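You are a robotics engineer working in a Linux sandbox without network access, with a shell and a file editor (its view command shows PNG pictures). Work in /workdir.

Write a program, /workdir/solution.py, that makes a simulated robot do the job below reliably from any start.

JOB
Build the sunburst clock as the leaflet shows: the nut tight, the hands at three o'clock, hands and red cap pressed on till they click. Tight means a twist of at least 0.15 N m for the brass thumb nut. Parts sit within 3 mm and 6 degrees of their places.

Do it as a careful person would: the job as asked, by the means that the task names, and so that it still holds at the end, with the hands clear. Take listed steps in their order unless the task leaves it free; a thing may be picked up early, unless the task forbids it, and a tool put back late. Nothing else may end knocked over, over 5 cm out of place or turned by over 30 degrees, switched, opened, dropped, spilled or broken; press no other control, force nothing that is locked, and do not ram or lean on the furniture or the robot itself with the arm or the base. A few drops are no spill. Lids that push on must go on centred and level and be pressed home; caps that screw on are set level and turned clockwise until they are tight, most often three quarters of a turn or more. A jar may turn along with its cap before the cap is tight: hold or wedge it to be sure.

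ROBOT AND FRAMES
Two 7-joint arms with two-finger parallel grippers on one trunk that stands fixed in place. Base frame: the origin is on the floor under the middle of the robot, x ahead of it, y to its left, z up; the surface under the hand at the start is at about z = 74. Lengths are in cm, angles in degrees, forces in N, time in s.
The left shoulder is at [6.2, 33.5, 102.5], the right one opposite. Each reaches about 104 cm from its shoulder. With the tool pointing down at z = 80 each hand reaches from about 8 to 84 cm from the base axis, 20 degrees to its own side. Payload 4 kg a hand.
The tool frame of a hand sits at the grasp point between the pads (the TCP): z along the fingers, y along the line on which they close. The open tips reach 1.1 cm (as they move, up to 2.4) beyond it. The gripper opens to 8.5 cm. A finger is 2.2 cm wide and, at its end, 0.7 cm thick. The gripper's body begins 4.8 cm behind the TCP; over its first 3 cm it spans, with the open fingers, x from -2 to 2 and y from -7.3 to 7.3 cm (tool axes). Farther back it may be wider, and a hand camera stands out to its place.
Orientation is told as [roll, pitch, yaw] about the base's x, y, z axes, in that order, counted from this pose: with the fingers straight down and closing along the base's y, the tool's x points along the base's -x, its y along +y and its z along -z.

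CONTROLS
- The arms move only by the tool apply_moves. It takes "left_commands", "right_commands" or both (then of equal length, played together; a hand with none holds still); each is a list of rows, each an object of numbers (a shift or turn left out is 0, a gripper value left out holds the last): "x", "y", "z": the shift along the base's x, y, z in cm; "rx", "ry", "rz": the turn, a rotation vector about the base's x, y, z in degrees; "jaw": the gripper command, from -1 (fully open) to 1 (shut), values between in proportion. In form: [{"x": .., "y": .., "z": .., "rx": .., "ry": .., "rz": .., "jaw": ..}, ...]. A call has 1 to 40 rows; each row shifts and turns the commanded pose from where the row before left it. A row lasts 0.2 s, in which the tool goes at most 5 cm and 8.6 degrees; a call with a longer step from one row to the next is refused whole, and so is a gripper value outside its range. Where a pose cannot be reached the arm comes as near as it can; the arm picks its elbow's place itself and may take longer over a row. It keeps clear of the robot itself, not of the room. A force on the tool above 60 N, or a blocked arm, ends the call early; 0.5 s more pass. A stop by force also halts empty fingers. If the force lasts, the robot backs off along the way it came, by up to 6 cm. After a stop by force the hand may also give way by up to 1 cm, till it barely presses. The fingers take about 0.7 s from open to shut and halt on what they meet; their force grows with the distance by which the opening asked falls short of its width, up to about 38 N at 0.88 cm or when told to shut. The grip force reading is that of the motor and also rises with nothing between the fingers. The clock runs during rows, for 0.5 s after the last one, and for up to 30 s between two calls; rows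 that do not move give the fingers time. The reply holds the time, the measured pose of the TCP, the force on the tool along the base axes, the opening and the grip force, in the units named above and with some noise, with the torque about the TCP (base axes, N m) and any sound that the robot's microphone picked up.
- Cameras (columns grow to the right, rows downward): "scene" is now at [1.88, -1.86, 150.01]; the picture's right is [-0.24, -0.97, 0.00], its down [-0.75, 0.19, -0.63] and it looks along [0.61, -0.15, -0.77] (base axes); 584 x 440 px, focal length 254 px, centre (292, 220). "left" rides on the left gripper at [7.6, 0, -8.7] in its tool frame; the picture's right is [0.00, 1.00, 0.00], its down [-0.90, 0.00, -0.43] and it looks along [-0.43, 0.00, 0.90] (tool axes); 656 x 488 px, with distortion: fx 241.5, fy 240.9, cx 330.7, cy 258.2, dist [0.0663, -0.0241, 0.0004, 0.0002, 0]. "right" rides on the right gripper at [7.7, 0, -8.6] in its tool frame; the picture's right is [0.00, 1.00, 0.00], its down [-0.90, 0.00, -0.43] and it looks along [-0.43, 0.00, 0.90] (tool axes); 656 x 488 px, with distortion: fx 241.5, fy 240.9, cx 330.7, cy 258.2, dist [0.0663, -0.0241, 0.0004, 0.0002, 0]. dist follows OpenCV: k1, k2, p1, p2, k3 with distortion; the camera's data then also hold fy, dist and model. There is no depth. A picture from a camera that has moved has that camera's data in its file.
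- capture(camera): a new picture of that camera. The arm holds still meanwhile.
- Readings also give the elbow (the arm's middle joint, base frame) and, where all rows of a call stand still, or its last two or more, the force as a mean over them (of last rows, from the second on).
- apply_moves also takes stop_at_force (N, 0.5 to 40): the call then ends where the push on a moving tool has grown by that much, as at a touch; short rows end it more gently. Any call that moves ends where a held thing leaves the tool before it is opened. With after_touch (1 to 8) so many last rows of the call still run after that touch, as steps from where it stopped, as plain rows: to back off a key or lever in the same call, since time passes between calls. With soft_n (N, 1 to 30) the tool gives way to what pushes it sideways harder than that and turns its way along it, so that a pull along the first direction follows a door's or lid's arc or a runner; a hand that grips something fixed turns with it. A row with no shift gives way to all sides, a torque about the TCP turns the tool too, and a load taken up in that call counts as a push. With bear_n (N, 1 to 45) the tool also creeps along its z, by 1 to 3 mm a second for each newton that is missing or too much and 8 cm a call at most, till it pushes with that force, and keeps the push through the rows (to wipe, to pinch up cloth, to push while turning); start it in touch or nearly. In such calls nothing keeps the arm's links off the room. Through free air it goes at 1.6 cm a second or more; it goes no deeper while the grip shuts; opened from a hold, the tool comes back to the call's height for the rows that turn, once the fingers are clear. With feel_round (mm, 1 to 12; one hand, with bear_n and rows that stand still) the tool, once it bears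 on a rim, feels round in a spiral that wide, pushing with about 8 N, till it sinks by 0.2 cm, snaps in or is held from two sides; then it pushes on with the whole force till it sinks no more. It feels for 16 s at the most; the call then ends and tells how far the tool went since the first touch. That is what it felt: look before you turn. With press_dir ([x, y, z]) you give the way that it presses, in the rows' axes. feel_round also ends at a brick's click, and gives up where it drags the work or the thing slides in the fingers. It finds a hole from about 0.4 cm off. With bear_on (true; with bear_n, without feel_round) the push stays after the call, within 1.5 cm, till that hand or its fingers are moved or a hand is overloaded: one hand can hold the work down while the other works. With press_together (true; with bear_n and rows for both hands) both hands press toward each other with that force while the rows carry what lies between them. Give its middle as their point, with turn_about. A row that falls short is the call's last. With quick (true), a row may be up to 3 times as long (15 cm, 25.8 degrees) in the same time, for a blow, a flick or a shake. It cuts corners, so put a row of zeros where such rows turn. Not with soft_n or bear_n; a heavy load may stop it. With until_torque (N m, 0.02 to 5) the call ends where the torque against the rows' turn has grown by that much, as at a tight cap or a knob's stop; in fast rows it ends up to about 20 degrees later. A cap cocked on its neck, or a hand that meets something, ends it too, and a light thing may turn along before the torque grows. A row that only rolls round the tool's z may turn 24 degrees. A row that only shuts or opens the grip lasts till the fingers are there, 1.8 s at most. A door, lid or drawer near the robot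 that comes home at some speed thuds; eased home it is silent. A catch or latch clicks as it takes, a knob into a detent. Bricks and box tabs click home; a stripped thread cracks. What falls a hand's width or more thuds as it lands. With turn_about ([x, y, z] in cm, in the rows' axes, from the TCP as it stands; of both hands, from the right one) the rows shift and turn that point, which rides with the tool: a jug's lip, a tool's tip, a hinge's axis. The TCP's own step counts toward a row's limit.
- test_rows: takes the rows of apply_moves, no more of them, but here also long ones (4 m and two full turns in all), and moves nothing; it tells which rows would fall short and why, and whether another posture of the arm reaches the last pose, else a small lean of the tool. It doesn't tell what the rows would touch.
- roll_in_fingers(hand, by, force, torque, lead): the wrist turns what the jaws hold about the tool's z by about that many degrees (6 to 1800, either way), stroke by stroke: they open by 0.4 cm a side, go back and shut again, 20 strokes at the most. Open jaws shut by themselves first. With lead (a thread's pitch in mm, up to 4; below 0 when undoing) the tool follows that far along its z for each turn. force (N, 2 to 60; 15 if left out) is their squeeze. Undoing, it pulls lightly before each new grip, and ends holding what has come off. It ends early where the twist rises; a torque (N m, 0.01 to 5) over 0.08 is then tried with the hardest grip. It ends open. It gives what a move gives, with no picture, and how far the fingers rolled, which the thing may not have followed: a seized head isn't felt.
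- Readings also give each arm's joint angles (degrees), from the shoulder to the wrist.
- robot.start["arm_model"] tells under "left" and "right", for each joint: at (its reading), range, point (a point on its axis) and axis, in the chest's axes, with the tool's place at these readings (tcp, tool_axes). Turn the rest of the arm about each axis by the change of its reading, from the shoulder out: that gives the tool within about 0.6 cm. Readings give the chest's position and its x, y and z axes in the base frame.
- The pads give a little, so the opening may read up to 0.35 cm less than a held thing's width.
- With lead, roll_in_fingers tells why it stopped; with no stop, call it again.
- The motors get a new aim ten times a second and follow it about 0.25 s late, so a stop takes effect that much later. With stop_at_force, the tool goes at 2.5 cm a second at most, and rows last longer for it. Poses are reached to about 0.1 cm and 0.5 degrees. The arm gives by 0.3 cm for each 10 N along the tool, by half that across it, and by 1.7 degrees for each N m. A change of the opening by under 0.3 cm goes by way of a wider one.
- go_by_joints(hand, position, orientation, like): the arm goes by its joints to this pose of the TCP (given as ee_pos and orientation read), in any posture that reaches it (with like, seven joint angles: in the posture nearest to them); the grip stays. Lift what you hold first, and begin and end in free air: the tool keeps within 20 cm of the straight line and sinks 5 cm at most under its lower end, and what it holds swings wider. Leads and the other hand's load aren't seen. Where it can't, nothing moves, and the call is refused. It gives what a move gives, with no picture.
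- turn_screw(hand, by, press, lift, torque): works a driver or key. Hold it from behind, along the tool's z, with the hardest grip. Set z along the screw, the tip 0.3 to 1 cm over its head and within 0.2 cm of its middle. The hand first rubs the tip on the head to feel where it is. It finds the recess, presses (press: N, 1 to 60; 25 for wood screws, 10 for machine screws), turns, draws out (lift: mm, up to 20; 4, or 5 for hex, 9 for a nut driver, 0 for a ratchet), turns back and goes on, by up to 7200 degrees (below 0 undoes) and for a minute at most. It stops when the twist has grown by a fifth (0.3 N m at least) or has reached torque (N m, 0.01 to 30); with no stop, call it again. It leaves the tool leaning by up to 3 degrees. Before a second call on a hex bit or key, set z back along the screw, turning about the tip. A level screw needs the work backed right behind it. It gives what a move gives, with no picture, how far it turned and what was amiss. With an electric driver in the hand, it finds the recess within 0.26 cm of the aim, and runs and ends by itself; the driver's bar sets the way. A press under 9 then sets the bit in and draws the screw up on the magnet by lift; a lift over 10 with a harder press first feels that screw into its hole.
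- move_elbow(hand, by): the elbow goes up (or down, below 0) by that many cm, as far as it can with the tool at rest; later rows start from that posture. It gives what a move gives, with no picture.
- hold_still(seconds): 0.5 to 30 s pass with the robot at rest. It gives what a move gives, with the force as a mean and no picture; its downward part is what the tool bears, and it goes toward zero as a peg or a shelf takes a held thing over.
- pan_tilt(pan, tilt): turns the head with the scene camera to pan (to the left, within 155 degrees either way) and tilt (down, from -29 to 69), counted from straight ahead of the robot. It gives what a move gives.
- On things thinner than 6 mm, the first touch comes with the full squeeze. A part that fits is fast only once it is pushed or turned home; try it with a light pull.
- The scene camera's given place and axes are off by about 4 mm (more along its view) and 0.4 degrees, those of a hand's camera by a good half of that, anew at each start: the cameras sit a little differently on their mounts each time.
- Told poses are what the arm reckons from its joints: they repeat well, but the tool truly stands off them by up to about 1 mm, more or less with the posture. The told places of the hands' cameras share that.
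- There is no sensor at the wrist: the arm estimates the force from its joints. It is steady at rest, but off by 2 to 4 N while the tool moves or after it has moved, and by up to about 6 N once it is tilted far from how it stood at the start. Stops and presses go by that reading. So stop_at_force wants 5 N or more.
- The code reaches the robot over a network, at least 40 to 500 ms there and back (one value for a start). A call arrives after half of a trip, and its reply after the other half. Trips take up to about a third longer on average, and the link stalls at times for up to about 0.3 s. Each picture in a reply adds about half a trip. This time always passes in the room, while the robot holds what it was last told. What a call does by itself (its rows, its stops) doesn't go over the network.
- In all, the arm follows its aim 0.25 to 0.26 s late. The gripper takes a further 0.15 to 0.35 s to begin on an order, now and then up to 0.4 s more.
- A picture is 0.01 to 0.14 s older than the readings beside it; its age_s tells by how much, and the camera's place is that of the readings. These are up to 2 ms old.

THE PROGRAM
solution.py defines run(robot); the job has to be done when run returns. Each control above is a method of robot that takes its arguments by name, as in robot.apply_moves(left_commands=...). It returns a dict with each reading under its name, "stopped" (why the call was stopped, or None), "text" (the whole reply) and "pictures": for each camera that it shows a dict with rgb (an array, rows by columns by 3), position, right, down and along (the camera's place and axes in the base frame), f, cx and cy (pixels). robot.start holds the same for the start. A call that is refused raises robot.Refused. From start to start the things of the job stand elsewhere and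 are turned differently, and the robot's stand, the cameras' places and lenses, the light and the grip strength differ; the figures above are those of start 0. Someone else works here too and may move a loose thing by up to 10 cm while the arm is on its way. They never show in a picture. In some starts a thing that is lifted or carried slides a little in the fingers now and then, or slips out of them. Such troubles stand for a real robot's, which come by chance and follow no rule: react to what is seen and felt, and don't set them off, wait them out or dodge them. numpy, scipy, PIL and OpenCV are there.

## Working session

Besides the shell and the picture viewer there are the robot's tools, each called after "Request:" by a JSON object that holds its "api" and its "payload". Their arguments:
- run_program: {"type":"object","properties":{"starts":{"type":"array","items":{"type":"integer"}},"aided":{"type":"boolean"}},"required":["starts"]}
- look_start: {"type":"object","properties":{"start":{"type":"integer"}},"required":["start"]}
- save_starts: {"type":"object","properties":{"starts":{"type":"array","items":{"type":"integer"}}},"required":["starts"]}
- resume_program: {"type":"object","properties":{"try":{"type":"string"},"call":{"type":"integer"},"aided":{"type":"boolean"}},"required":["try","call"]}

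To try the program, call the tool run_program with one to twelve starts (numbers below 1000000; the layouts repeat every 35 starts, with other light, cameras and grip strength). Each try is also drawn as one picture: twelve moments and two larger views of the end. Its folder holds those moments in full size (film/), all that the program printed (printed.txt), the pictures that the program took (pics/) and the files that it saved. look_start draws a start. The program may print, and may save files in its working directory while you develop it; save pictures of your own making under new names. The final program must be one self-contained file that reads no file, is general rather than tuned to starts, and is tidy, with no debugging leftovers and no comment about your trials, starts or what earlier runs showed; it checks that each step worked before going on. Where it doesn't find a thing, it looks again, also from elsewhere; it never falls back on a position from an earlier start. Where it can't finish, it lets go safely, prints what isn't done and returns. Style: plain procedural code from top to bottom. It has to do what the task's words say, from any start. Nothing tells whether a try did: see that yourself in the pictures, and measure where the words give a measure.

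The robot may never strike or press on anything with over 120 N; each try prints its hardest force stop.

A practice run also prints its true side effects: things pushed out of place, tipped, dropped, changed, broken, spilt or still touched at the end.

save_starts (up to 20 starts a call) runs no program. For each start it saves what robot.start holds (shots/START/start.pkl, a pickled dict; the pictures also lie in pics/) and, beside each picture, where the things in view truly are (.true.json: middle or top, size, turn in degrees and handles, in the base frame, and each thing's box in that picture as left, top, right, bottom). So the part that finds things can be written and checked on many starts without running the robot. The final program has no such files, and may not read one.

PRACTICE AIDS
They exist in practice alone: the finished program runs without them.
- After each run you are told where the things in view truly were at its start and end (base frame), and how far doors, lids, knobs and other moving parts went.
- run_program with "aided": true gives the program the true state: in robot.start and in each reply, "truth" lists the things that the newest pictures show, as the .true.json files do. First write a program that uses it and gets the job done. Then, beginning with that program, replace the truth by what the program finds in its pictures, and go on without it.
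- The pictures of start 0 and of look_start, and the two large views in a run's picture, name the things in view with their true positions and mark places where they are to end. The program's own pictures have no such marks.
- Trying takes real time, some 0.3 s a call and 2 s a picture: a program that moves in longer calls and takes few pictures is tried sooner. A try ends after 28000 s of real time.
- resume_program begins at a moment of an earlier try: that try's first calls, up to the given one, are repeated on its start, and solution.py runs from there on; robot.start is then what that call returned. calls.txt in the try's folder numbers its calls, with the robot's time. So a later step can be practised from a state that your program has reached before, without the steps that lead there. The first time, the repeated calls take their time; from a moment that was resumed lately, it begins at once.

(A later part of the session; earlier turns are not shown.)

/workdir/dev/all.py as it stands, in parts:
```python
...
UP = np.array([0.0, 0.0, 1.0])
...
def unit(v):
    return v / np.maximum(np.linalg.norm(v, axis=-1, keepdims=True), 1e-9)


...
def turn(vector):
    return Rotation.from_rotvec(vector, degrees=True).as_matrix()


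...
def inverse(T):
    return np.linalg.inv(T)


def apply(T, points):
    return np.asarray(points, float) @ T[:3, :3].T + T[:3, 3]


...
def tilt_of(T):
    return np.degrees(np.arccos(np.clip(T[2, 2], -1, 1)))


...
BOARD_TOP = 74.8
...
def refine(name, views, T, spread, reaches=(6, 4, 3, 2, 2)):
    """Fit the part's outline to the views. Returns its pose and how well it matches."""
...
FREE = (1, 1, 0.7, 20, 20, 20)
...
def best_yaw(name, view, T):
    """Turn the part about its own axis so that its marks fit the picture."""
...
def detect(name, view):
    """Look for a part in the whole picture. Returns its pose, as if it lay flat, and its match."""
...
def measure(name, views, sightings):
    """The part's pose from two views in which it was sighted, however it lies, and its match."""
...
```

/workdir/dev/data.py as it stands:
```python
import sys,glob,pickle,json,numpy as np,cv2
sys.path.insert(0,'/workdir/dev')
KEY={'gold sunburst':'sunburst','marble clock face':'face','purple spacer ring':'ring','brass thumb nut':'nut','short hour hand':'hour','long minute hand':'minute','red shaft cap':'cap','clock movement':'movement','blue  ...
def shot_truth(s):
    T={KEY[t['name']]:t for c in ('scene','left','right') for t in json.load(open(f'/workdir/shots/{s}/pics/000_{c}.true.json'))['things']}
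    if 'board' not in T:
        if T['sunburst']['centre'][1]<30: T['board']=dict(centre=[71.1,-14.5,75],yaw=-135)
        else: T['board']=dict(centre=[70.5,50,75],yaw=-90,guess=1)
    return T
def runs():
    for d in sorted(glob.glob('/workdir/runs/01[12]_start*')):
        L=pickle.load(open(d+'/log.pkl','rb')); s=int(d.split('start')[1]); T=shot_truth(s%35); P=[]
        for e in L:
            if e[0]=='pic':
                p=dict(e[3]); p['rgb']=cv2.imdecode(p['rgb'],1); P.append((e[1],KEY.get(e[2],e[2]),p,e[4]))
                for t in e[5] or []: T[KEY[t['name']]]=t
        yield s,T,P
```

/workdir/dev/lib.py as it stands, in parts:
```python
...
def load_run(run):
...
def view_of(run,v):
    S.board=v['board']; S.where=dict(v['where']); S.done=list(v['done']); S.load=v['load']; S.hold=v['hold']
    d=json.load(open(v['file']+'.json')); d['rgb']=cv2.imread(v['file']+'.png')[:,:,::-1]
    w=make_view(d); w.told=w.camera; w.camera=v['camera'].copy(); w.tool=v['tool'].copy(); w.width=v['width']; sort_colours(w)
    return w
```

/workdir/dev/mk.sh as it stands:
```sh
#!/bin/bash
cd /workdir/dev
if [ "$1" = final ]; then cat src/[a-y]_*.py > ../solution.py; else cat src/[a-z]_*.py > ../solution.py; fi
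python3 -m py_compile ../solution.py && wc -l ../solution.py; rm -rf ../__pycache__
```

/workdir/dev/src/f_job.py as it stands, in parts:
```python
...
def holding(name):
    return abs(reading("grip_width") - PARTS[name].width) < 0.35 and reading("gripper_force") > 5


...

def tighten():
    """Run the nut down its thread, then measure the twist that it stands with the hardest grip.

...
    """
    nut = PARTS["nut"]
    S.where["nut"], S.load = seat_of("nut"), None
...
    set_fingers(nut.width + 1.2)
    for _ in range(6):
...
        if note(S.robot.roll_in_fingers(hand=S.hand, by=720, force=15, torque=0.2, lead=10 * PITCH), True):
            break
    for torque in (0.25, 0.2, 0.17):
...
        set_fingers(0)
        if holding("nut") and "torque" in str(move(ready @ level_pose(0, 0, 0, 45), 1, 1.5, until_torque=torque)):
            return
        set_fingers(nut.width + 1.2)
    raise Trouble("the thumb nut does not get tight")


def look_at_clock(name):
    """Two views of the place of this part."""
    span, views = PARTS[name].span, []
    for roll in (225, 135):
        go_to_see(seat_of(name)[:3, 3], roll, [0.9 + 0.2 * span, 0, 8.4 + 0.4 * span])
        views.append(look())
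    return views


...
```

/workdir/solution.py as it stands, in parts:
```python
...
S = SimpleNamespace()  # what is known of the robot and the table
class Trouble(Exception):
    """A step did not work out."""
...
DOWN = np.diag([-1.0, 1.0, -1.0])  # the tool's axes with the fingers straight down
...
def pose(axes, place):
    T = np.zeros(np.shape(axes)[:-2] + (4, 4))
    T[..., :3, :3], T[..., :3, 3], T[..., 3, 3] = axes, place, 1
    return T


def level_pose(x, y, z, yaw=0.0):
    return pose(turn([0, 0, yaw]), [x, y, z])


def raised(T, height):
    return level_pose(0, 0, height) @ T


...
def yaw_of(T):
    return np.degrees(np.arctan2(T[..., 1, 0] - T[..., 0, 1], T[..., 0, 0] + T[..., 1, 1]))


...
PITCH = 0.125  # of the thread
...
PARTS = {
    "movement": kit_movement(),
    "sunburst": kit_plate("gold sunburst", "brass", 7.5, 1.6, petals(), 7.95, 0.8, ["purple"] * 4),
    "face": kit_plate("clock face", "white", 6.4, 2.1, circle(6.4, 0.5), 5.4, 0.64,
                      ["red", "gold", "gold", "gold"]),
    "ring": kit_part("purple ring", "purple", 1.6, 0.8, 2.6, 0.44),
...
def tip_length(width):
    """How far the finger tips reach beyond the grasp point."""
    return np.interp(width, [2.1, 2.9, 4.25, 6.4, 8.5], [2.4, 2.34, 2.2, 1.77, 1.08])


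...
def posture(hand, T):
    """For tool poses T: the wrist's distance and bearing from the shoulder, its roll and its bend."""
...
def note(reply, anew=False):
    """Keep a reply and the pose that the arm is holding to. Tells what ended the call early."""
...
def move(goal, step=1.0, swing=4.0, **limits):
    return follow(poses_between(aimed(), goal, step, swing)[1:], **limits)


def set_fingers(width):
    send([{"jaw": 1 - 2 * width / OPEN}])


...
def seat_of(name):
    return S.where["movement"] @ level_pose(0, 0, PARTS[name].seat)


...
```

Request:
{"api": "resume_program", "payload": {"try": "028_start145", "call": 131, "aided": true}}

```text
start 145: the program ran to its end; ended at 479 s after 0 calls; force stops 0; side effects: clock nut is still touched; picture: runs/030_start145/film.png
truly, at the start (base frame, cm): gold sunburst middle [62.9, 68.2, 75.7], turned -71.0 degrees; marble clock face middle [75.1, 1.0, 75.7], turned 0.0 degrees; purple spacer ring middle [55.1, 3.4, 75.2], turned 65.0 degrees; brass thumb nut middle [65.0, -1.7, 75.2], turned -166.0 degrees; short hour hand middle [50.8, 25.7, 75.2], turned 89.0 degrees; long minute hand middle [49.6, 16.7, 75.2], turned 1.0 degrees; red shaft cap middle [60.5, 9.1, 75.4], turned -14.0 degrees; blue project board middle [65.5, 40.0, 75.0], turned -90.0 degrees; clock movement middle [67.5, 40.0, 78.3], turned -90.0 degrees
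truly, at the end (base frame, cm): gold sunburst middle [67.6, 40.0, 77.3], turned -92.0 degrees; marble clock face middle [67.6, 40.0, 77.8], turned -92.0 degrees; purple spacer ring middle [67.6, 40.0, 77.8], turned 65.0 degrees; brass thumb nut middle [67.5, 40.0, 78.7], turned -63.0 degrees; short hour hand middle [50.8, 25.7, 75.2], turned 89.0 degrees; long minute hand middle [49.6, 16.7, 75.2], turned 1.0 degrees; red shaft cap middle [60.5, 9.1, 75.4], turned -14.0 degrees; clock movement middle [67.5, 40.0, 78.3], turned -90.0 degrees; blue project board middle [65.5, 40.0, 75.0], turned -90.0 degrees; clock leaflet middle [97.6, 48.3, 87.3], turned -83.0 degrees
t: 478.5
left_ee_pos: [67.58, 39.99, 81.07]
left_orientation: [-0.2, 0.1, 162.7]
left_force: [0.5, 3.0, 2.4]
left_mean force: [0.4, 3.02, 2.27]
left_moment: [-0.28, 0.25, -0.1]
left_grip_width: 2.31
left_gripper_force: 35.5
left_joint angles: [-7.5, 54.5, -2.2, 63.8, 2.2, 61.5, 22.5]
left_elbow: [39.9, 38.02, 126.91]
right_ee_pos: [44.21, -45.51, 98.5]
right_orientation: [0.1, -0.1, 90.0]
right_force: [-1.5, 0.8, -0.3]
right_mean force: [-1.49, 0.87, -0.27]
right_moment: [-0.15, -0.2, -0.13]
right_grip_width: 8.53
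right_gripper_force: 0.1
right_joint angles: [-15.9, 16.2, 3.2, 99.0, -1.0, 64.8, -70.7]
right_elbow: [17.21, -36.69, 142.9]
left joints allow a turn about the tool's z of: [180.0, -230.0]
chest position: [-0.01, -0.0, 102.47]
chest axes: [[1.0, 0.0, 0.0001], [0.0, 1.0, 0.0], [-0.0001, 0.0, 1.0]]
head pan, tilt: [14.7, 43.9]
```

```bash
cd /workdir && python3 - <<'E'
p='dev/src/f_job.py'; s=open(p).read()
old=s[s.index('def tighten():'):s.index('def look_at_clock')]
new='''def tighten():
    """Run the nut down its thread, then measure the twist that it stands with the hardest grip.

    The wrist starts from the middle of its range, so that it is free to turn clockwise.
    """
    nut = PARTS["nut"]
    S.where["nut"], S.load = seat_of("nut"), None
    ready = raised(pose(DOWN, seat_of("nut")[:3, 3]), 0.4 + tip_length(nut.width))
    ready = ready @ level_pose(0, 0, 0, 160 - posture(S.hand, ready)[1])
    set_fingers(nut.width + 1.2)
    for _ in range(6):
        move(ready, 1, 8)
        if note(S.robot.roll_in_fingers(hand=S.hand, by=720, force=15, torque=0.2, lead=10 * PITCH), True):
            break
    for torque in (0.25, 0.2, 0.17):
        move(ready, 1, 8)
        set_fingers(0)
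        if holding("nut") and "torque" in str(move(ready @ level_pose(0, 0, 0, 45), 1, 1.5, until_torque=torque)):
            return
        set_fingers(nut.width + 1.2)
    raise Trouble("the thumb nut does not get tight")


'''
open(p,'w').write(s.replace(old,new))
E
dev/mk.sh final; python3 - <<'E'
import sys; sys.path.insert(0,'/workdir'); sys.dont_write_bytecode=True
from solution import *
for hand,p in (('left',(67.5,40,81)),('right',(72.5,-16,81))):
    r=pose(DOWN,p); r=r@level_pose(0,0,0,160-posture(hand,r)[1]); g=r@level_pose(0,0,0,45)
    print(hand,posture(hand,r)[2],posture(hand,g)[2],yaw_of(r[:3,:3]@DOWN),yaw_of(g[:3,:3]@DOWN))
E
cat dev/slips.py; python3 dev/slips.py 2>&1 | tail -30 | cut -c1-170; cat dev/lib.py
```

```text
1250 ../solution.py
left 160.0 205.0 -153.94720853556527 161.05279146443473
right 200.0 155.0 -145.2139076437919 169.7860923562081
import sys,glob,pickle,re,numpy as np
for d in sorted(sum([glob.glob(f'/workdir/runs/{a}_*') for a in sys.argv[1:]],[])):
    try: L=open(d+'/log.txt').read().split('\n')
    except: continue
    V=pickle.load(open(d+'/views.pkl','rb')); calls={int(l.split()[0]):float(l.split()[1]) for l in open(d+'/calls.txt')}
    for i,l in enumerate(L):
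        if 'left the tool' in l and '~' in l:
            c=int(l.split()[0]); v=[v for v in V if v['call']<c][-1]; n=v['load']; pos=np.array(eval(re.search(r'\[[^\]]*\]',l).group(0)))
            after=[w['truth'][n] for w in V if w['call']>c and n in w['truth']][0]; m=v['where']['movement'][:2,3]; b=np.array(v['truth'][n]['centre'])
            print(d.split('/')[-1],n,re.search(r'row \d+',l).group(0),'dt %.1f'%(calls[c]-calls[v['call']]),'up %.1f'%(pos[2]-v['tool'][2,3]),'went %.1f'%np.linalg.norm(pos[:2]-v['tool'][:2,3]),'| from shaft %.0f -> %.0f'%(np.linalg.norm(b[:2]-m),np.linalg.norm(after['centre'][:2]-m)),'moved %.1f'%np.linalg.norm(b[:2]-after['centre'][:2]),'tilt',after['tilt'],'z',after['centre'][2])
import glob
_ns={}
src=''.join(open(f).read() for f in sorted(glob.glob('/workdir/dev/src/[a-y]_*.py')))
exec(compile(src,'/workdir/dev/all.py','exec'),globals()); open('/workdir/dev/all.py','w').write(src)
from data import *
def true_pose(name,t):
    T=level_pose(*t['centre'][:2],t['centre'][2]-{'sunburst':.85,'face':.85,'movement':3.5}.get(name,PARTS[name].height/2),t['yaw'])
    return T@level_pose(*{'hour':(-1.4,0),'minute':(0,-2.25)}.get(name,(0,0)),0)
def board_pose(t):
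    c=t['centre'][:2]
    if t['yaw']==-135: c=[71.086,-14.486]
    return level_pose(*c,74.8,t['yaw'])
def drawn(view,items,zoom=1,box=None):
    im=np.clip(view.rgb,0,255).astype(np.uint8)
    x0,y0,x1,y1=box or (0,0,im.shape[1],im.shape[0])
    im=cv2.warpAffine(im,np.array([[zoom,0,-x0*zoom],[0,zoom,-y0*zoom]],float),(int((x1-x0)*zoom),int((y1-y0)*zoom)),flags=cv2.INTER_CUBIC)
    for name,T in items:
        for v,P,n,g,w in edge_marks([view],PARTS[name].shapes,T,2):
            u=project(view,P)
            for a,b,ww in zip(u,u+n*g[:,None],w):
                cv2.circle(im,tuple(np.round((a-[x0,y0])*zoom).astype(int).tolist()),1 if zoom>1.5 else 0,(0,255,0) if ww>0.5 else (255,255,0) if ww>0.2 else (255,0,0),-1)
    return im[::-1,::-1]
def crop(view,name,T,size=200,half=None):
    u=project(view,apply(T,[0,0,0.4])); h=half or (PARTS[name].span+1)*view.focal[0]/np.linalg.norm(T[:3,3]-view.camera[:3,3])
    return cv2.resize(drawn(view,[(name,T)],size/(2*h),(u[0]-h,u[1]-h,u[0]+h,u[1]+h)),(size,size))
def sheet(ims,cols,path='/workdir/dev/a.png'):
    h=max(i.shape[0] for i in ims); w=max(i.shape[1] for i in ims); W=np.zeros((h*((len(ims)+cols-1)//cols),w*cols,3),np.uint8)
    for k,i in enumerate(ims): W[h*(k//cols):h*(k//cols)+i.shape[0],w*(k%cols):w*(k%cols)+i.shape[1]]=i
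    cv2.imwrite(path,W[:,:,::-1])
def label(im,t):
    im=np.ascontiguousarray(im); cv2.putText(im,t,(2,12),0,0.42,(0,0,0),3); cv2.putText(im,t,(2,12),0,0.42,(255,255,0),1); return im
import pickle, json
def load_run(run):
    V=pickle.load(open(f'/workdir/runs/{run}/views.pkl','rb'))
    calls=[l.split() for l in open(f'/workdir/runs/{run}/calls.txt')]
    caps=[int(c[0]) for c in calls if c[3]=='capture']
    files=sorted([f[:-5] for f in glob.glob(f'/workdir/runs/{run}/pics/*.json') if not f.endswith('.true.json') and '/000_' not in f],key=lambda f:int(f.split('/')[-1].split('_')[0]))
    assert len(caps)==len(files),(len(caps),len(files))
    m=dict(zip(caps,files))
    for v in V: v['file']=m[v['call']]
    return V
def view_of(run,v):
    S.board=v['board']; S.where=dict(v['where']); S.done=list(v['done']); S.load=v['load']; S.hold=v['hold']
    d=json.load(open(v['file']+'.json')); d['rgb']=cv2.imread(v['file']+'.png')[:,:,::-1]
    w=make_view(d); w.told=w.camera; w.camera=v['camera'].copy(); w.tool=v['tool'].copy(); w.width=v['width']; sort_colours(w)
    return w
```

```bash
cd /workdir && python3 dev/slips.py 020 021 022 023 024 025 026 2>&1 | tail -30 | cut -c1-170; for r in 29 30 31 32 33 34 70 84; do echo "== $r"; grep -n "TROUBLE" runs/027_start$r/log.txt | cut -c1-130 | head -8; done
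```

```text
025_start10 minute row 15 dt 4.2 up 4.4 went 16.3 | from shaft 27 -> 18 moved 9.5 tilt 0 z 75.2
025_start11 minute row 15 dt 3.9 up 4.0 went 16.8 | from shaft 30 -> 19 moved 10.9 tilt 0 z 75.2
025_start12 nut row 17 dt 3.9 up 4.9 went 18.2 | from shaft 28 -> 16 moved 11.9 tilt 0 z 75.2
025_start13 sunburst row 10 dt 3.5 up 2.4 went 9.6 | from shaft 31 -> 28 moved 2.9 tilt 0 z 75.7
025_start16 face row 11 dt 3.6 up 6.4 went 10.4 | from shaft 22 -> 17 moved 4.7 tilt 0 z 75.7
025_start16 ring row 10 dt 2.5 up 1.1 went 5.2 | from shaft 34 -> 33 moved 1.5 tilt 0 z 75.2
025_start16 ring row 8 dt 2.2 up 1.4 went 6.0 | from shaft 33 -> 33 moved 0.1 tilt 0 z 75.2
026_start18 ring row 19 dt 4.5 up 5.2 went 22.2 | from shaft 32 -> 16 moved 15.8 tilt 0 z 75.2
026_start18 nut row 14 dt 3.4 up 3.2 went 14.1 | from shaft 35 -> 27 moved 7.5 tilt 0 z 75.2
026_start21 sunburst row 14 dt 4.5 up 2.7 went 2.9 | from shaft 34 -> 30 moved 4.3 tilt 0 z 75.7
026_start28 sunburst row 10 dt 3.5 up 8.1 went 9.4 | from shaft 23 -> 20 moved 2.6 tilt 0 z 75.7
== 29
32: 81   161   TROUBLE drop sunburst 13.8 from the shaft, up 7.7
33: 83   163   TROUBLE the gold sunburst slipped out of the fingers
58:142   269   TROUBLE drop face 15.3 from the shaft, up 4.8
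59:144   272   TROUBLE the clock face slipped out of the fingers
84:203   383   TROUBLE drop ring 7.2 from the shaft, up 6.2
85:205   386   TROUBLE the purple ring slipped out of the fingers
89:213   399   TROUBLE the purple ring cannot be grasped where it lies
93:221   413   TROUBLE the purple ring cannot be grasped where it lies
== 30
12: 44   103   TROUBLE drop sunburst 8.2 from the shaft, up 8.6
13: 46   106   TROUBLE the gold sunburst slipped out of the fingers
18:114   250   TROUBLE the gold sunburst is not to be found
25:224   486   TROUBLE the gold sunburst is not to be found
32:334   721   TROUBLE the gold sunburst is not to be found
39:444   958   TROUBLE the gold sunburst is not to be found
46:554  1196   TROUBLE the gold sunburst is not to be found
53:664  1433   TROUBLE the gold sunburst is not to be found
== 31
22: 58   133   TROUBLE drop sunburst 8.4 from the shaft, up 8.3
23: 60   136   TROUBLE the gold sunburst slipped out of the fingers
26: 86   189   TROUBLE the gold sunburst is not to be found
29:112   240   TROUBLE the gold sunburst is not to be found
32:138   292   TROUBLE the gold sunburst is not to be found
35:164   344   TROUBLE the gold sunburst is not to be found
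40:208   431   TROUBLE the gold sunburst is not to be found
43:234   484   TROUBLE the gold sunburst is not to be found
== 32
22: 58   129   TROUBLE drop sunburst 13.7 from the shaft, up 7.9
23: 60   132   TROUBLE the gold sunburst slipped out of the fingers
49:121   247   TROUBLE drop face 10.1 from the shaft, up 7.7
50:123   250   TROUBLE the clock face slipped out of the fingers
56:212   421   TROUBLE the clock face is not to be found
63:322   631   TROUBLE the clock face is not to be found
70:432   843   TROUBLE the clock face is not to be found
77:542  1056   TROUBLE the clock face is not to be found
== 33
21: 63   140   TROUBLE the gold sunburst is no longer where it was
28: 78   173   TROUBLE drop sunburst 13.7 from the shaft, up 7.8
29: 80   176   TROUBLE the gold sunburst slipped out of the fingers
46:122   270   TROUBLE drop face 13.2 from the shaft, up 4.7
47:124   273   TROUBLE the clock face slipped out of the fingers
51:159   343   TROUBLE the clock face is not to be found
57:212   448   TROUBLE the clock face is not to be found
63:265   554   TROUBLE the clock face is not to be found
== 34
12: 35    81   TROUBLE drop sunburst 7.8 from the shaft, up 8.5
13: 37    84   TROUBLE the gold sunburst slipped out of the fingers
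38: 96   200   TROUBLE drop face 12.3 from the shaft, up 4.9
39: 98   202   TROUBLE the clock face slipped out of the fingers
43:133   265   TROUBLE the clock face is not to be found
48:177   341   TROUBLE the clock face is not to be found
53:221   417   TROUBLE the clock face is not to be found
58:265   494   TROUBLE the clock face is not to be found
== 70
13: 46   116   TROUBLE drop sunburst 13.1 from the shaft, up 8.2
14: 48   118   TROUBLE the gold sunburst slipped out of the fingers
39:107   230   TROUBLE drop face 12.7 from the shaft, up 4.9
40:109   233   TROUBLE the clock face slipped out of the fingers
45:153   311   TROUBLE the clock face is not to be found
49:188   372   TROUBLE the clock face is not to be found
53:223   430   TROUBLE the clock face is not to be found
58:267   507   TROUBLE the clock face is not to be found
== 84
14: 41    98   TROUBLE drop sunburst 12.3 from the shaft, up 8.5
15: 43   101   TROUBLE the gold sunburst slipped out of the fingers
40:102   223   TROUBLE drop face 14.7 from the shaft, up 4.7
41:104   226   TROUBLE the clock face slipped out of the fingers
66:163   353   TROUBLE drop ring 4.3 from the shaft, up 7.9
67:165   356   TROUBLE the purple ring slipped out of the fingers
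83:187   409   TROUBLE the purple ring does not go down the shaft
100:224   482   TROUBLE drop nut 7.3 from the shaft, up 5.8
```

```bash
cd /workdir/dev && cat > t21.py <<'E'
from lib import *
import sys,time
cases={30:('sunburst',46),31:('sunburst',60),32:('face',123),33:('face',124),34:('face',98),70:('face',109),29:('ring',205),84:('nut',226)}
for s,(n,c) in cases.items():
    run=f'027_start{s}'; V=[v for v in load_run(run) if v['call']>c][:int(sys.argv[1]) if len(sys.argv)>1 else 5]
    m=V[0]['where']['movement']
    t=[v['truth'][n] for v in V if n in v['truth']][0]
    print(s,n,'true',t['centre'],t['yaw'],t['tilt'],'in clock',apply(inverse(m),t['centre']).round(2),'believed',apply(inverse(m),V[0]['where'][n][:3,3]).round(1))
    vs=[]
    for v in V:
        w=view_of(run,v); t0=time.time(); T,q=detect(n,w)
        print('   ',v['call'],'dist %.0f'%np.linalg.norm(w.camera[:3,3]-t['centre']),None if T is None else (apply(T,[0,0,{'sunburst':.85,'face':.85}.get(n,.4)]).round(1),round(float(yaw_of(T))),round(tilt_of(T))),'q %.2f'%q,'%.1fs'%(time.time()-t0))
        if T is not None: vs.append((w,T))
        if len(vs)==2:
            T,q=measure(n,*zip(*vs)); print('      measure',apply(T,[0,0,{'sunburst':.85,'face':.85}.get(n,.4)]).round(2),round(float(yaw_of(T))),round(tilt_of(T)),'q %.2f'%q); vs=[]
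E
python3 t21.py 4; grep -n "TROUBLE drop" ../runs/027_start70/log.txt ../runs/027_start84/log.txt; grep -n measure ../runs/027_start70/log.txt | cut -c1-170 | tail -12
```

```text
30 sunburst true [65.1, 48.0, 79.3] -49.0 23 in clock [-7.95  2.44  4.5 ] believed [-7.6  3.   8.6]
    51 dist 27 (array([65.4, 47.7, 75.7]), -51, 0) q 0.29 0.2s
    54 dist 18 (array([64.2, 46.8, 75.7]), -60, 0) q 0.15 0.1s
      measure [65.29 47.99 79.21] -52 23 q 0.78
    57 dist 18 (array([65.8, 47.7, 75.7]), -49, 0) q 0.18 0.1s
    60 dist 18 (array([64.2, 47.4, 75.7]), -57, 0) q 0.20 0.1s
      measure [65.73 47.63 75.65] 131 0 q 0.00
31 sunburst true [72.6, 56.8, 77.3] -20.0 10 in clock [-6.76  5.12  2.5 ] believed [-6.7  5.   8.3]
    65 dist 29 (array([72.3, 56.9, 75.7]), -22, 0) q 0.44 0.1s
    68 dist 21 (array([71.4, 55.6, 75.7]), -13, 0) q 0.15 0.1s
      measure [72.59 56.8  77.3 ] -20 10 q 0.76
    71 dist 20 (array([71.7, 57. , 75.7]), -25, 0) q 0.21 0.1s
    74 dist 20 (array([72.2, 56.8, 75.7]), -22, 0) q 0.28 0.1s
      measure [72.58 56.82 77.28] -20 10 q 0.75
32 face true [67.5, 38.4, 77.8] -135.0 21 in clock [11.54  0.08  3.  ] believed [10.1  0.8  7.7]
    128 dist 25 (array([67.4, 38.8, 75.7]), -133, 0) q 0.14 0.1s
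    131 dist 25 (array([66.6, 38.8, 75.6]), -125, 0) q 0.13 0.1s
      measure [67.44 38.43 77.93] -133 20 q 0.77
    134 dist 30 (array([67.3, 37.8, 75.6]), -128, 0) q 0.24 0.2s
    137 dist 31 (array([67.5, 38.9, 75.7]), -133, 0) q 0.17 0.2s
      measure [67.43 38.44 77.91] -133 20 q 0.77
33 face true [66.8, 27.3, 77.3] 177.0 16 in clock [12.7  4.2  2.5] believed [12.5  4.4  4.7]
    129 dist 23 (array([65.8, 28.5, 75.6]), -173, 0) q 0.23 0.1s
    132 dist 23 (array([65.5, 27.3, 75.7]), -175, 0) q 0.31 0.1s
      measure [66.85 27.23 77.43] 176 16 q 0.91
    135 dist 18 (array([66.6, 29.2, 75.7]), 167, 0) q 0.23 0.2s
    138 dist 18 (array([65.7, 28.5, 75.7]), -171, 0) q 0.16 0.1s
      measure [66.84 27.22 77.4 ] 176 16 q 0.85
34 face true [65.4, -26.8, 77.5] -130.0 17 in clock [12.71  2.58  2.7 ] believed [12.   2.8  4.9]
    103 dist 23 (array([ 65.9, -26.6,  75.6]), -133, 0) q 0.29 0.2s
    106 dist 18 (array([ 64.7, -24.9,  75.7]), -113, 0) q 0.21 0.1s
      measure [ 65.56 -26.84  77.56] -127 17 q 0.76
    109 dist 18 (array([ 65. , -26.6,  75.6]), -122, 0) q 0.31 0.1s
    112 dist 18 (array([ 65.4, -26.6,  75.7]), -126, 0) q 0.19 0.1s
      measure [ 65.56 -26.84  77.55] -128 17 q 0.76
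70 face true [67.4, -28.2, 77.3] -179.0 15 in clock [12.27  5.42  2.5 ] believed [11.6  5.1  4.9]
    114 dist 23 (array([ 66.4, -27.5,  75.6]), -172, 0) q 0.37 0.1s
    117 dist 18 (array([ 66.1, -26.8,  75.6]), -169, 0) q 0.19 0.1s
      measure [ 67.19 -27.92  77.38] 180 15 q 0.86
    120 dist 18 (array([ 67.5, -27.6,  75.7]), 176, 0) q 0.19 0.1s
    123 dist 18 (array([ 66.9, -27.8,  75.6]), -178, 0) q 0.23 0.1s
      measure [ 67.18 -27.92  77.36] 180 15 q 0.80
29 ring true [61.0, -20.9, 75.2] -2.0 180 in clock [11.64 -4.23  0.4 ] believed [ 7.1 -1.   6.2]
    210 dist 26 (array([ 60.9, -20.6,  75.2]), -136, 0) q 0.81 0.2s
    213 dist 20 (array([ 60.9, -20.6,  75.2]), -136, 0) q 0.85 0.2s
      measure [ 60.91 -20.61  75.2 ] -136 0 q 0.81
    218 dist 20 (array([ 60.9, -20.6,  75.2]), -136, 0) q 0.83 0.3s
    221 dist 20 (array([ 60.9, -20.6,  75.2]), -136, 0) q 0.85 0.2s
      measure [ 60.92 -20.61  75.2 ] -136 0 q 0.83
84 nut true [62.6, 32.9, 78.3] -29.0 39 in clock [7.05 0.14 3.5 ] believed [7.3 0.  5.8]
    231 dist 21 (array([68.9, 36. , 77.3]), -90, 0) q 0.53 0.3s
    234 dist 21 (array([59.3, 46.3, 77.3]), -90, 0) q 0.35 0.2s
      measure [58.77 46.53 76.65] -90 28 q 0.38
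    237 dist 18 (array([69. , 36. , 77.3]), -90, 0) q 0.55 0.2s
    240 dist 21 (array([69.2, 36.2, 77.3]), -90, 0) q 0.53 0.2s
      measure [68.98 36.19 76.84] -91 5 q 0.52
../runs/027_start70/log.txt:13: 46   116   TROUBLE drop sunburst 13.1 from the shaft, up 8.2
../runs/027_start70/log.txt:39:107   230   TROUBLE drop face 12.7 from the shaft, up 4.9
../runs/027_start70/log.txt:98:464   853   TROUBLE drop ring 2.8 from the shaft, up 8.4
../runs/027_start70/log.txt:115:505   932   TROUBLE drop nut 4.3 from the shaft, up 7.8
../runs/027_start70/log.txt:143:570  1249   TROUBLE drop hour 7.7 from the shaft, up 4.4
../runs/027_start84/log.txt:14: 41    98   TROUBLE drop sunburst 12.3 from the shaft, up 8.5
../runs/027_start84/log.txt:40:102   223   TROUBLE drop face 14.7 from the shaft, up 4.7
../runs/027_start84/log.txt:66:163   353   TROUBLE drop ring 4.3 from the shaft, up 7.9
../runs/027_start84/log.txt:100:224   482   TROUBLE drop nut 7.3 from the shaft, up 5.8
139:563  1237     measure -> [ 54.55 -16.19  75.2 ] yaw -59.0 tilt 0.0 | true [54.6, -16.7, 75.2] -58.0 0 err [-0.05  0.51 -0.  ] q 0.76
147:580  1267     measure -> [ 62.04 -13.45  75.65] yaw 156.8 tilt 10.6 | true [62.0, -13.8, 75.2] 158.0 180 err [0.04 0.35 0.45] q 0.66
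151:588  1282     measure -> [ 62.02 -13.45  75.57] yaw 156.8 tilt 13.1 | true [62.0, -13.8, 75.2] 158.0 180 err [0.02 0.35 0.37] q 0.63
155:596  1297     measure -> [ 62.02 -13.44  75.58] yaw 156.4 tilt 14.7 | true [62.0, -13.8, 75.2] 158.0 180 err [0.02 0.36 0.38] q 0.63
159:604  1312     measure -> [ 62.   -13.51  75.33] yaw 149.3 tilt 165.8 | true [62.0, -13.8, 75.2] 158.0 180 err [0.   0.29 0.13] q 0.59
163:612  1327     measure -> [ 62.02 -13.44  75.61] yaw 156.5 tilt 13.9 | true [62.0, -13.8, 75.2] 158.0 180 err [0.02 0.36 0.41] q 0.63
167:620  1342     measure -> [ 62.   -13.51  75.31] yaw 149.4 tilt 165.8 | true [62.0, -13.8, 75.2] 158.0 180 err [0.   0.29 0.11] q 0.59
171:628  1357     measure -> [ 62.02 -13.44  75.59] yaw 156.3 tilt 14.7 | true [62.0, -13.8, 75.2] 158.0 180 err [0.02 0.36 0.39] q 0.61
175:642  1385     measure -> [ 62.   -13.47  75.41] yaw 156.6 tilt 10.7 | true [62.0, -13.8, 75.2] 158.0 180 err [-0.    0.33  0.21] q 0.70
179:650  1399     measure -> [ 62.   -13.44  75.56] yaw 157.1 tilt 12.3 | true [62.0, -13.8, 75.2] 158.0 180 err [0.   0.36 0.36] q 0.61
183:658  1414     measure -> [ 62.01 -13.44  75.56] yaw 156.9 tilt 11.3 | true [62.0, -13.8, 75.2] 158.0 180 err [0.01 0.36 0.36] q 0.59
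187:666  1428     measure -> [ 62.02 -13.44  75.61] yaw 156.6 tilt 14.3 | true [62.0, -13.8, 75.2] 158.0 180 err [0.02 0.36 0.41] q 0.64
```

```bash
cd /workdir/dev && cat > t22.py <<'E'
from lib import *
import sys,time
cases={30:('sunburst',46),31:('sunburst',60),32:('face',123),33:('face',124),34:('face',98),70:('face',109)}
def leaning(name, view, T, tilt):
    outward = unit((T - S.where["movement"])[:3, 3] * [1, 1, 0])
    eye = view.camera[:3,3]
    z = BOARD_TOP + PARTS[name].span * np.sin(np.radians(tilt))
    place = eye + (T[:3,3]-eye) * (z - eye[2]) / (T[2,3]-eye[2])
    return pose(turn(tilt * np.cross(UP, outward)) @ T[:3,:3], place)
for s,(n,c) in cases.items():
    run=f'027_start{s}'; V=[v for v in load_run(run) if v['call']>c][:14]
    t=[v['truth'][n] for v in V if n in v['truth']][0]; print(s,n,t['tilt']); out=[]
    for v in V:
        w=view_of(run,v); T,q=detect(n,w)
        if T is None: out.append('-'); continue
        def f(fit): return '%.2f/%.1f'%(fit[1],np.linalg.norm(apply(fit[0],[0,0,.85])-t['centre']))
        a=refine(n,[w],T,(1,1,2,20,20,20),(12,9,6,4,3,2,2))
        b=max((refine(n,[w],best_yaw(n,w,leaning(n,w,T,k)),FREE,(12,9,6,4,3,2,2)) for k in (12,24)),key=lambda x:x[1])
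        out.append('%s %s %s'%(f((T,q)),f(a),f(b)))
    print('  '+'\n  '.join(' | '.join(out[i:i+4]) for i in range(0,len(out),4)))
E
python3 t22.py
```

```text
30 sunburst 23
  0.29/3.7 0.78/0.2 0.78/0.2 | 0.15/3.9 0.29/2.6 0.80/0.2 | 0.18/3.7 0.32/1.4 0.74/0.2 | 0.20/3.8 0.26/2.6 0.78/0.2
  0.21/3.7 0.34/1.1 0.80/0.2 | 0.07/4.6 0.15/1.5 0.21/3.1 | 0.24/3.8 0.44/0.8 0.25/0.8 | 0.14/3.9 0.18/5.2 0.28/1.4
  0.07/56.4 0.07/53.9 0.11/53.1 | 0.17/5.1 0.78/0.2 0.74/0.2 | 0.23/3.7 0.71/0.2 0.71/0.2 | 0.04/15.0 0.09/16.8 0.16/14.8
  0.04/44.2 0.06/44.6 0.06/41.0 | 0.19/3.7 0.79/0.2 0.79/0.2
31 sunburst 10
  0.44/1.7 0.80/0.0 0.80/0.0 | 0.15/2.4 0.22/1.5 0.18/1.4 | 0.21/1.9 0.34/1.2 0.76/0.0 | 0.28/1.7 0.76/0.0 0.76/0.0
  0.17/2.0 0.78/0.0 0.76/0.0 | 0.30/1.7 0.76/0.0 0.76/0.0 | 0.17/2.2 0.64/0.2 0.75/0.0 | 0.31/1.7 0.75/0.0 0.75/0.0
  0.30/1.7 0.75/0.0 0.75/0.0 | 0.16/2.2 0.69/0.1 0.76/0.0 | 0.21/1.9 0.32/1.2 0.76/0.0 | 0.30/1.7 0.76/0.0 0.76/0.0
  0.17/2.0 0.72/0.1 0.77/0.0 | 0.29/1.7 0.77/0.0 0.77/0.0
32 face 21
  0.14/2.2 0.84/0.2 0.84/0.2 | 0.13/2.4 0.77/0.2 0.77/0.2 | 0.24/2.3 0.78/0.2 0.79/0.2 | 0.17/2.2 0.80/0.3 0.80/0.3
  0.22/5.5 0.34/4.8 0.54/2.5 | 0.25/2.5 0.78/0.3 0.79/0.3 | 0.03/21.5 0.05/22.0 0.05/21.8 | 0.07/36.7 0.15/36.5 0.11/38.0
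  0.20/2.3 0.86/0.2 0.86/0.2 | 0.19/2.2 0.80/0.3 0.80/0.3 | 0.03/53.0 0.03/53.0 0.25/50.4 | 0.23/2.2 0.79/0.2 0.79/0.2
  0.17/2.2 0.80/0.2 0.80/0.2 | 0.21/5.6 0.31/4.8 0.48/2.2
33 face 16
  0.23/2.3 0.82/0.1 0.91/0.2 | 0.31/2.1 0.91/0.1 0.91/0.1 | 0.23/2.5 0.34/1.4 0.91/0.1 | 0.16/2.3 0.31/3.1 0.86/0.1
  0.24/1.8 0.68/0.2 0.68/0.2 | 0.39/1.7 0.80/0.2 0.80/0.2 | 0.18/3.5 0.61/0.2 0.62/0.2 | 0.35/2.0 0.85/0.1 0.84/0.1
  0.14/2.2 0.30/2.1 0.86/0.1 | 0.25/2.2 0.88/0.1 0.88/0.1 | 0.20/2.0 0.23/2.0 0.87/0.1 | 0.22/1.8 0.68/0.2 0.68/0.2
  0.36/1.7 0.80/0.2 0.80/0.2 | 0.13/3.1 0.48/0.3 0.62/0.3
34 face 17
  0.29/1.9 0.77/0.2 0.77/0.2 | 0.21/2.7 0.30/1.6 0.34/1.7 | 0.31/1.9 0.76/0.2 0.76/0.2 | 0.19/1.9 0.83/0.2 0.83/0.2
  0.10/2.8 0.28/2.3 0.86/0.2 | 0.20/1.9 0.83/0.2 0.83/0.2 | 0.29/2.0 0.85/0.2 0.85/0.3 | 0.37/1.9 0.75/0.2 0.75/0.2
  0.04/31.8 0.15/30.0 0.15/30.0 | 0.21/2.7 0.31/1.5 0.34/1.7 | 0.31/2.0 0.75/0.2 0.75/0.2 | 0.16/1.9 0.74/0.2 0.74/0.2
  0.19/2.6 0.29/2.4 0.85/0.2 | 0.30/2.0 0.86/0.2 0.86/0.2
70 face 15
  0.37/2.1 0.86/0.4 0.86/0.4 | 0.19/2.6 0.37/1.0 0.88/0.4 | 0.19/1.8 0.80/0.4 0.80/0.4 | 0.23/1.8 0.89/0.4 0.89/0.4
  0.34/1.7 0.89/0.4 0.89/0.4 | 0.10/40.6 0.12/39.5 0.18/39.1 | 0.04/44.3 0.05/45.7 0.05/44.7 | 0.20/2.8 0.29/2.5 0.86/0.4
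  0.15/2.2 0.90/0.4 0.90/0.4 | 0.33/1.7 0.89/0.4 0.89/0.4 | 0.08/40.7 0.13/40.0 0.17/38.7 | 0.04/44.3 0.05/45.6 0.06/43.8
  0.17/2.4 0.31/2.1 0.92/0.3 | 0.30/1.8 0.86/0.4 0.86/0.4
```

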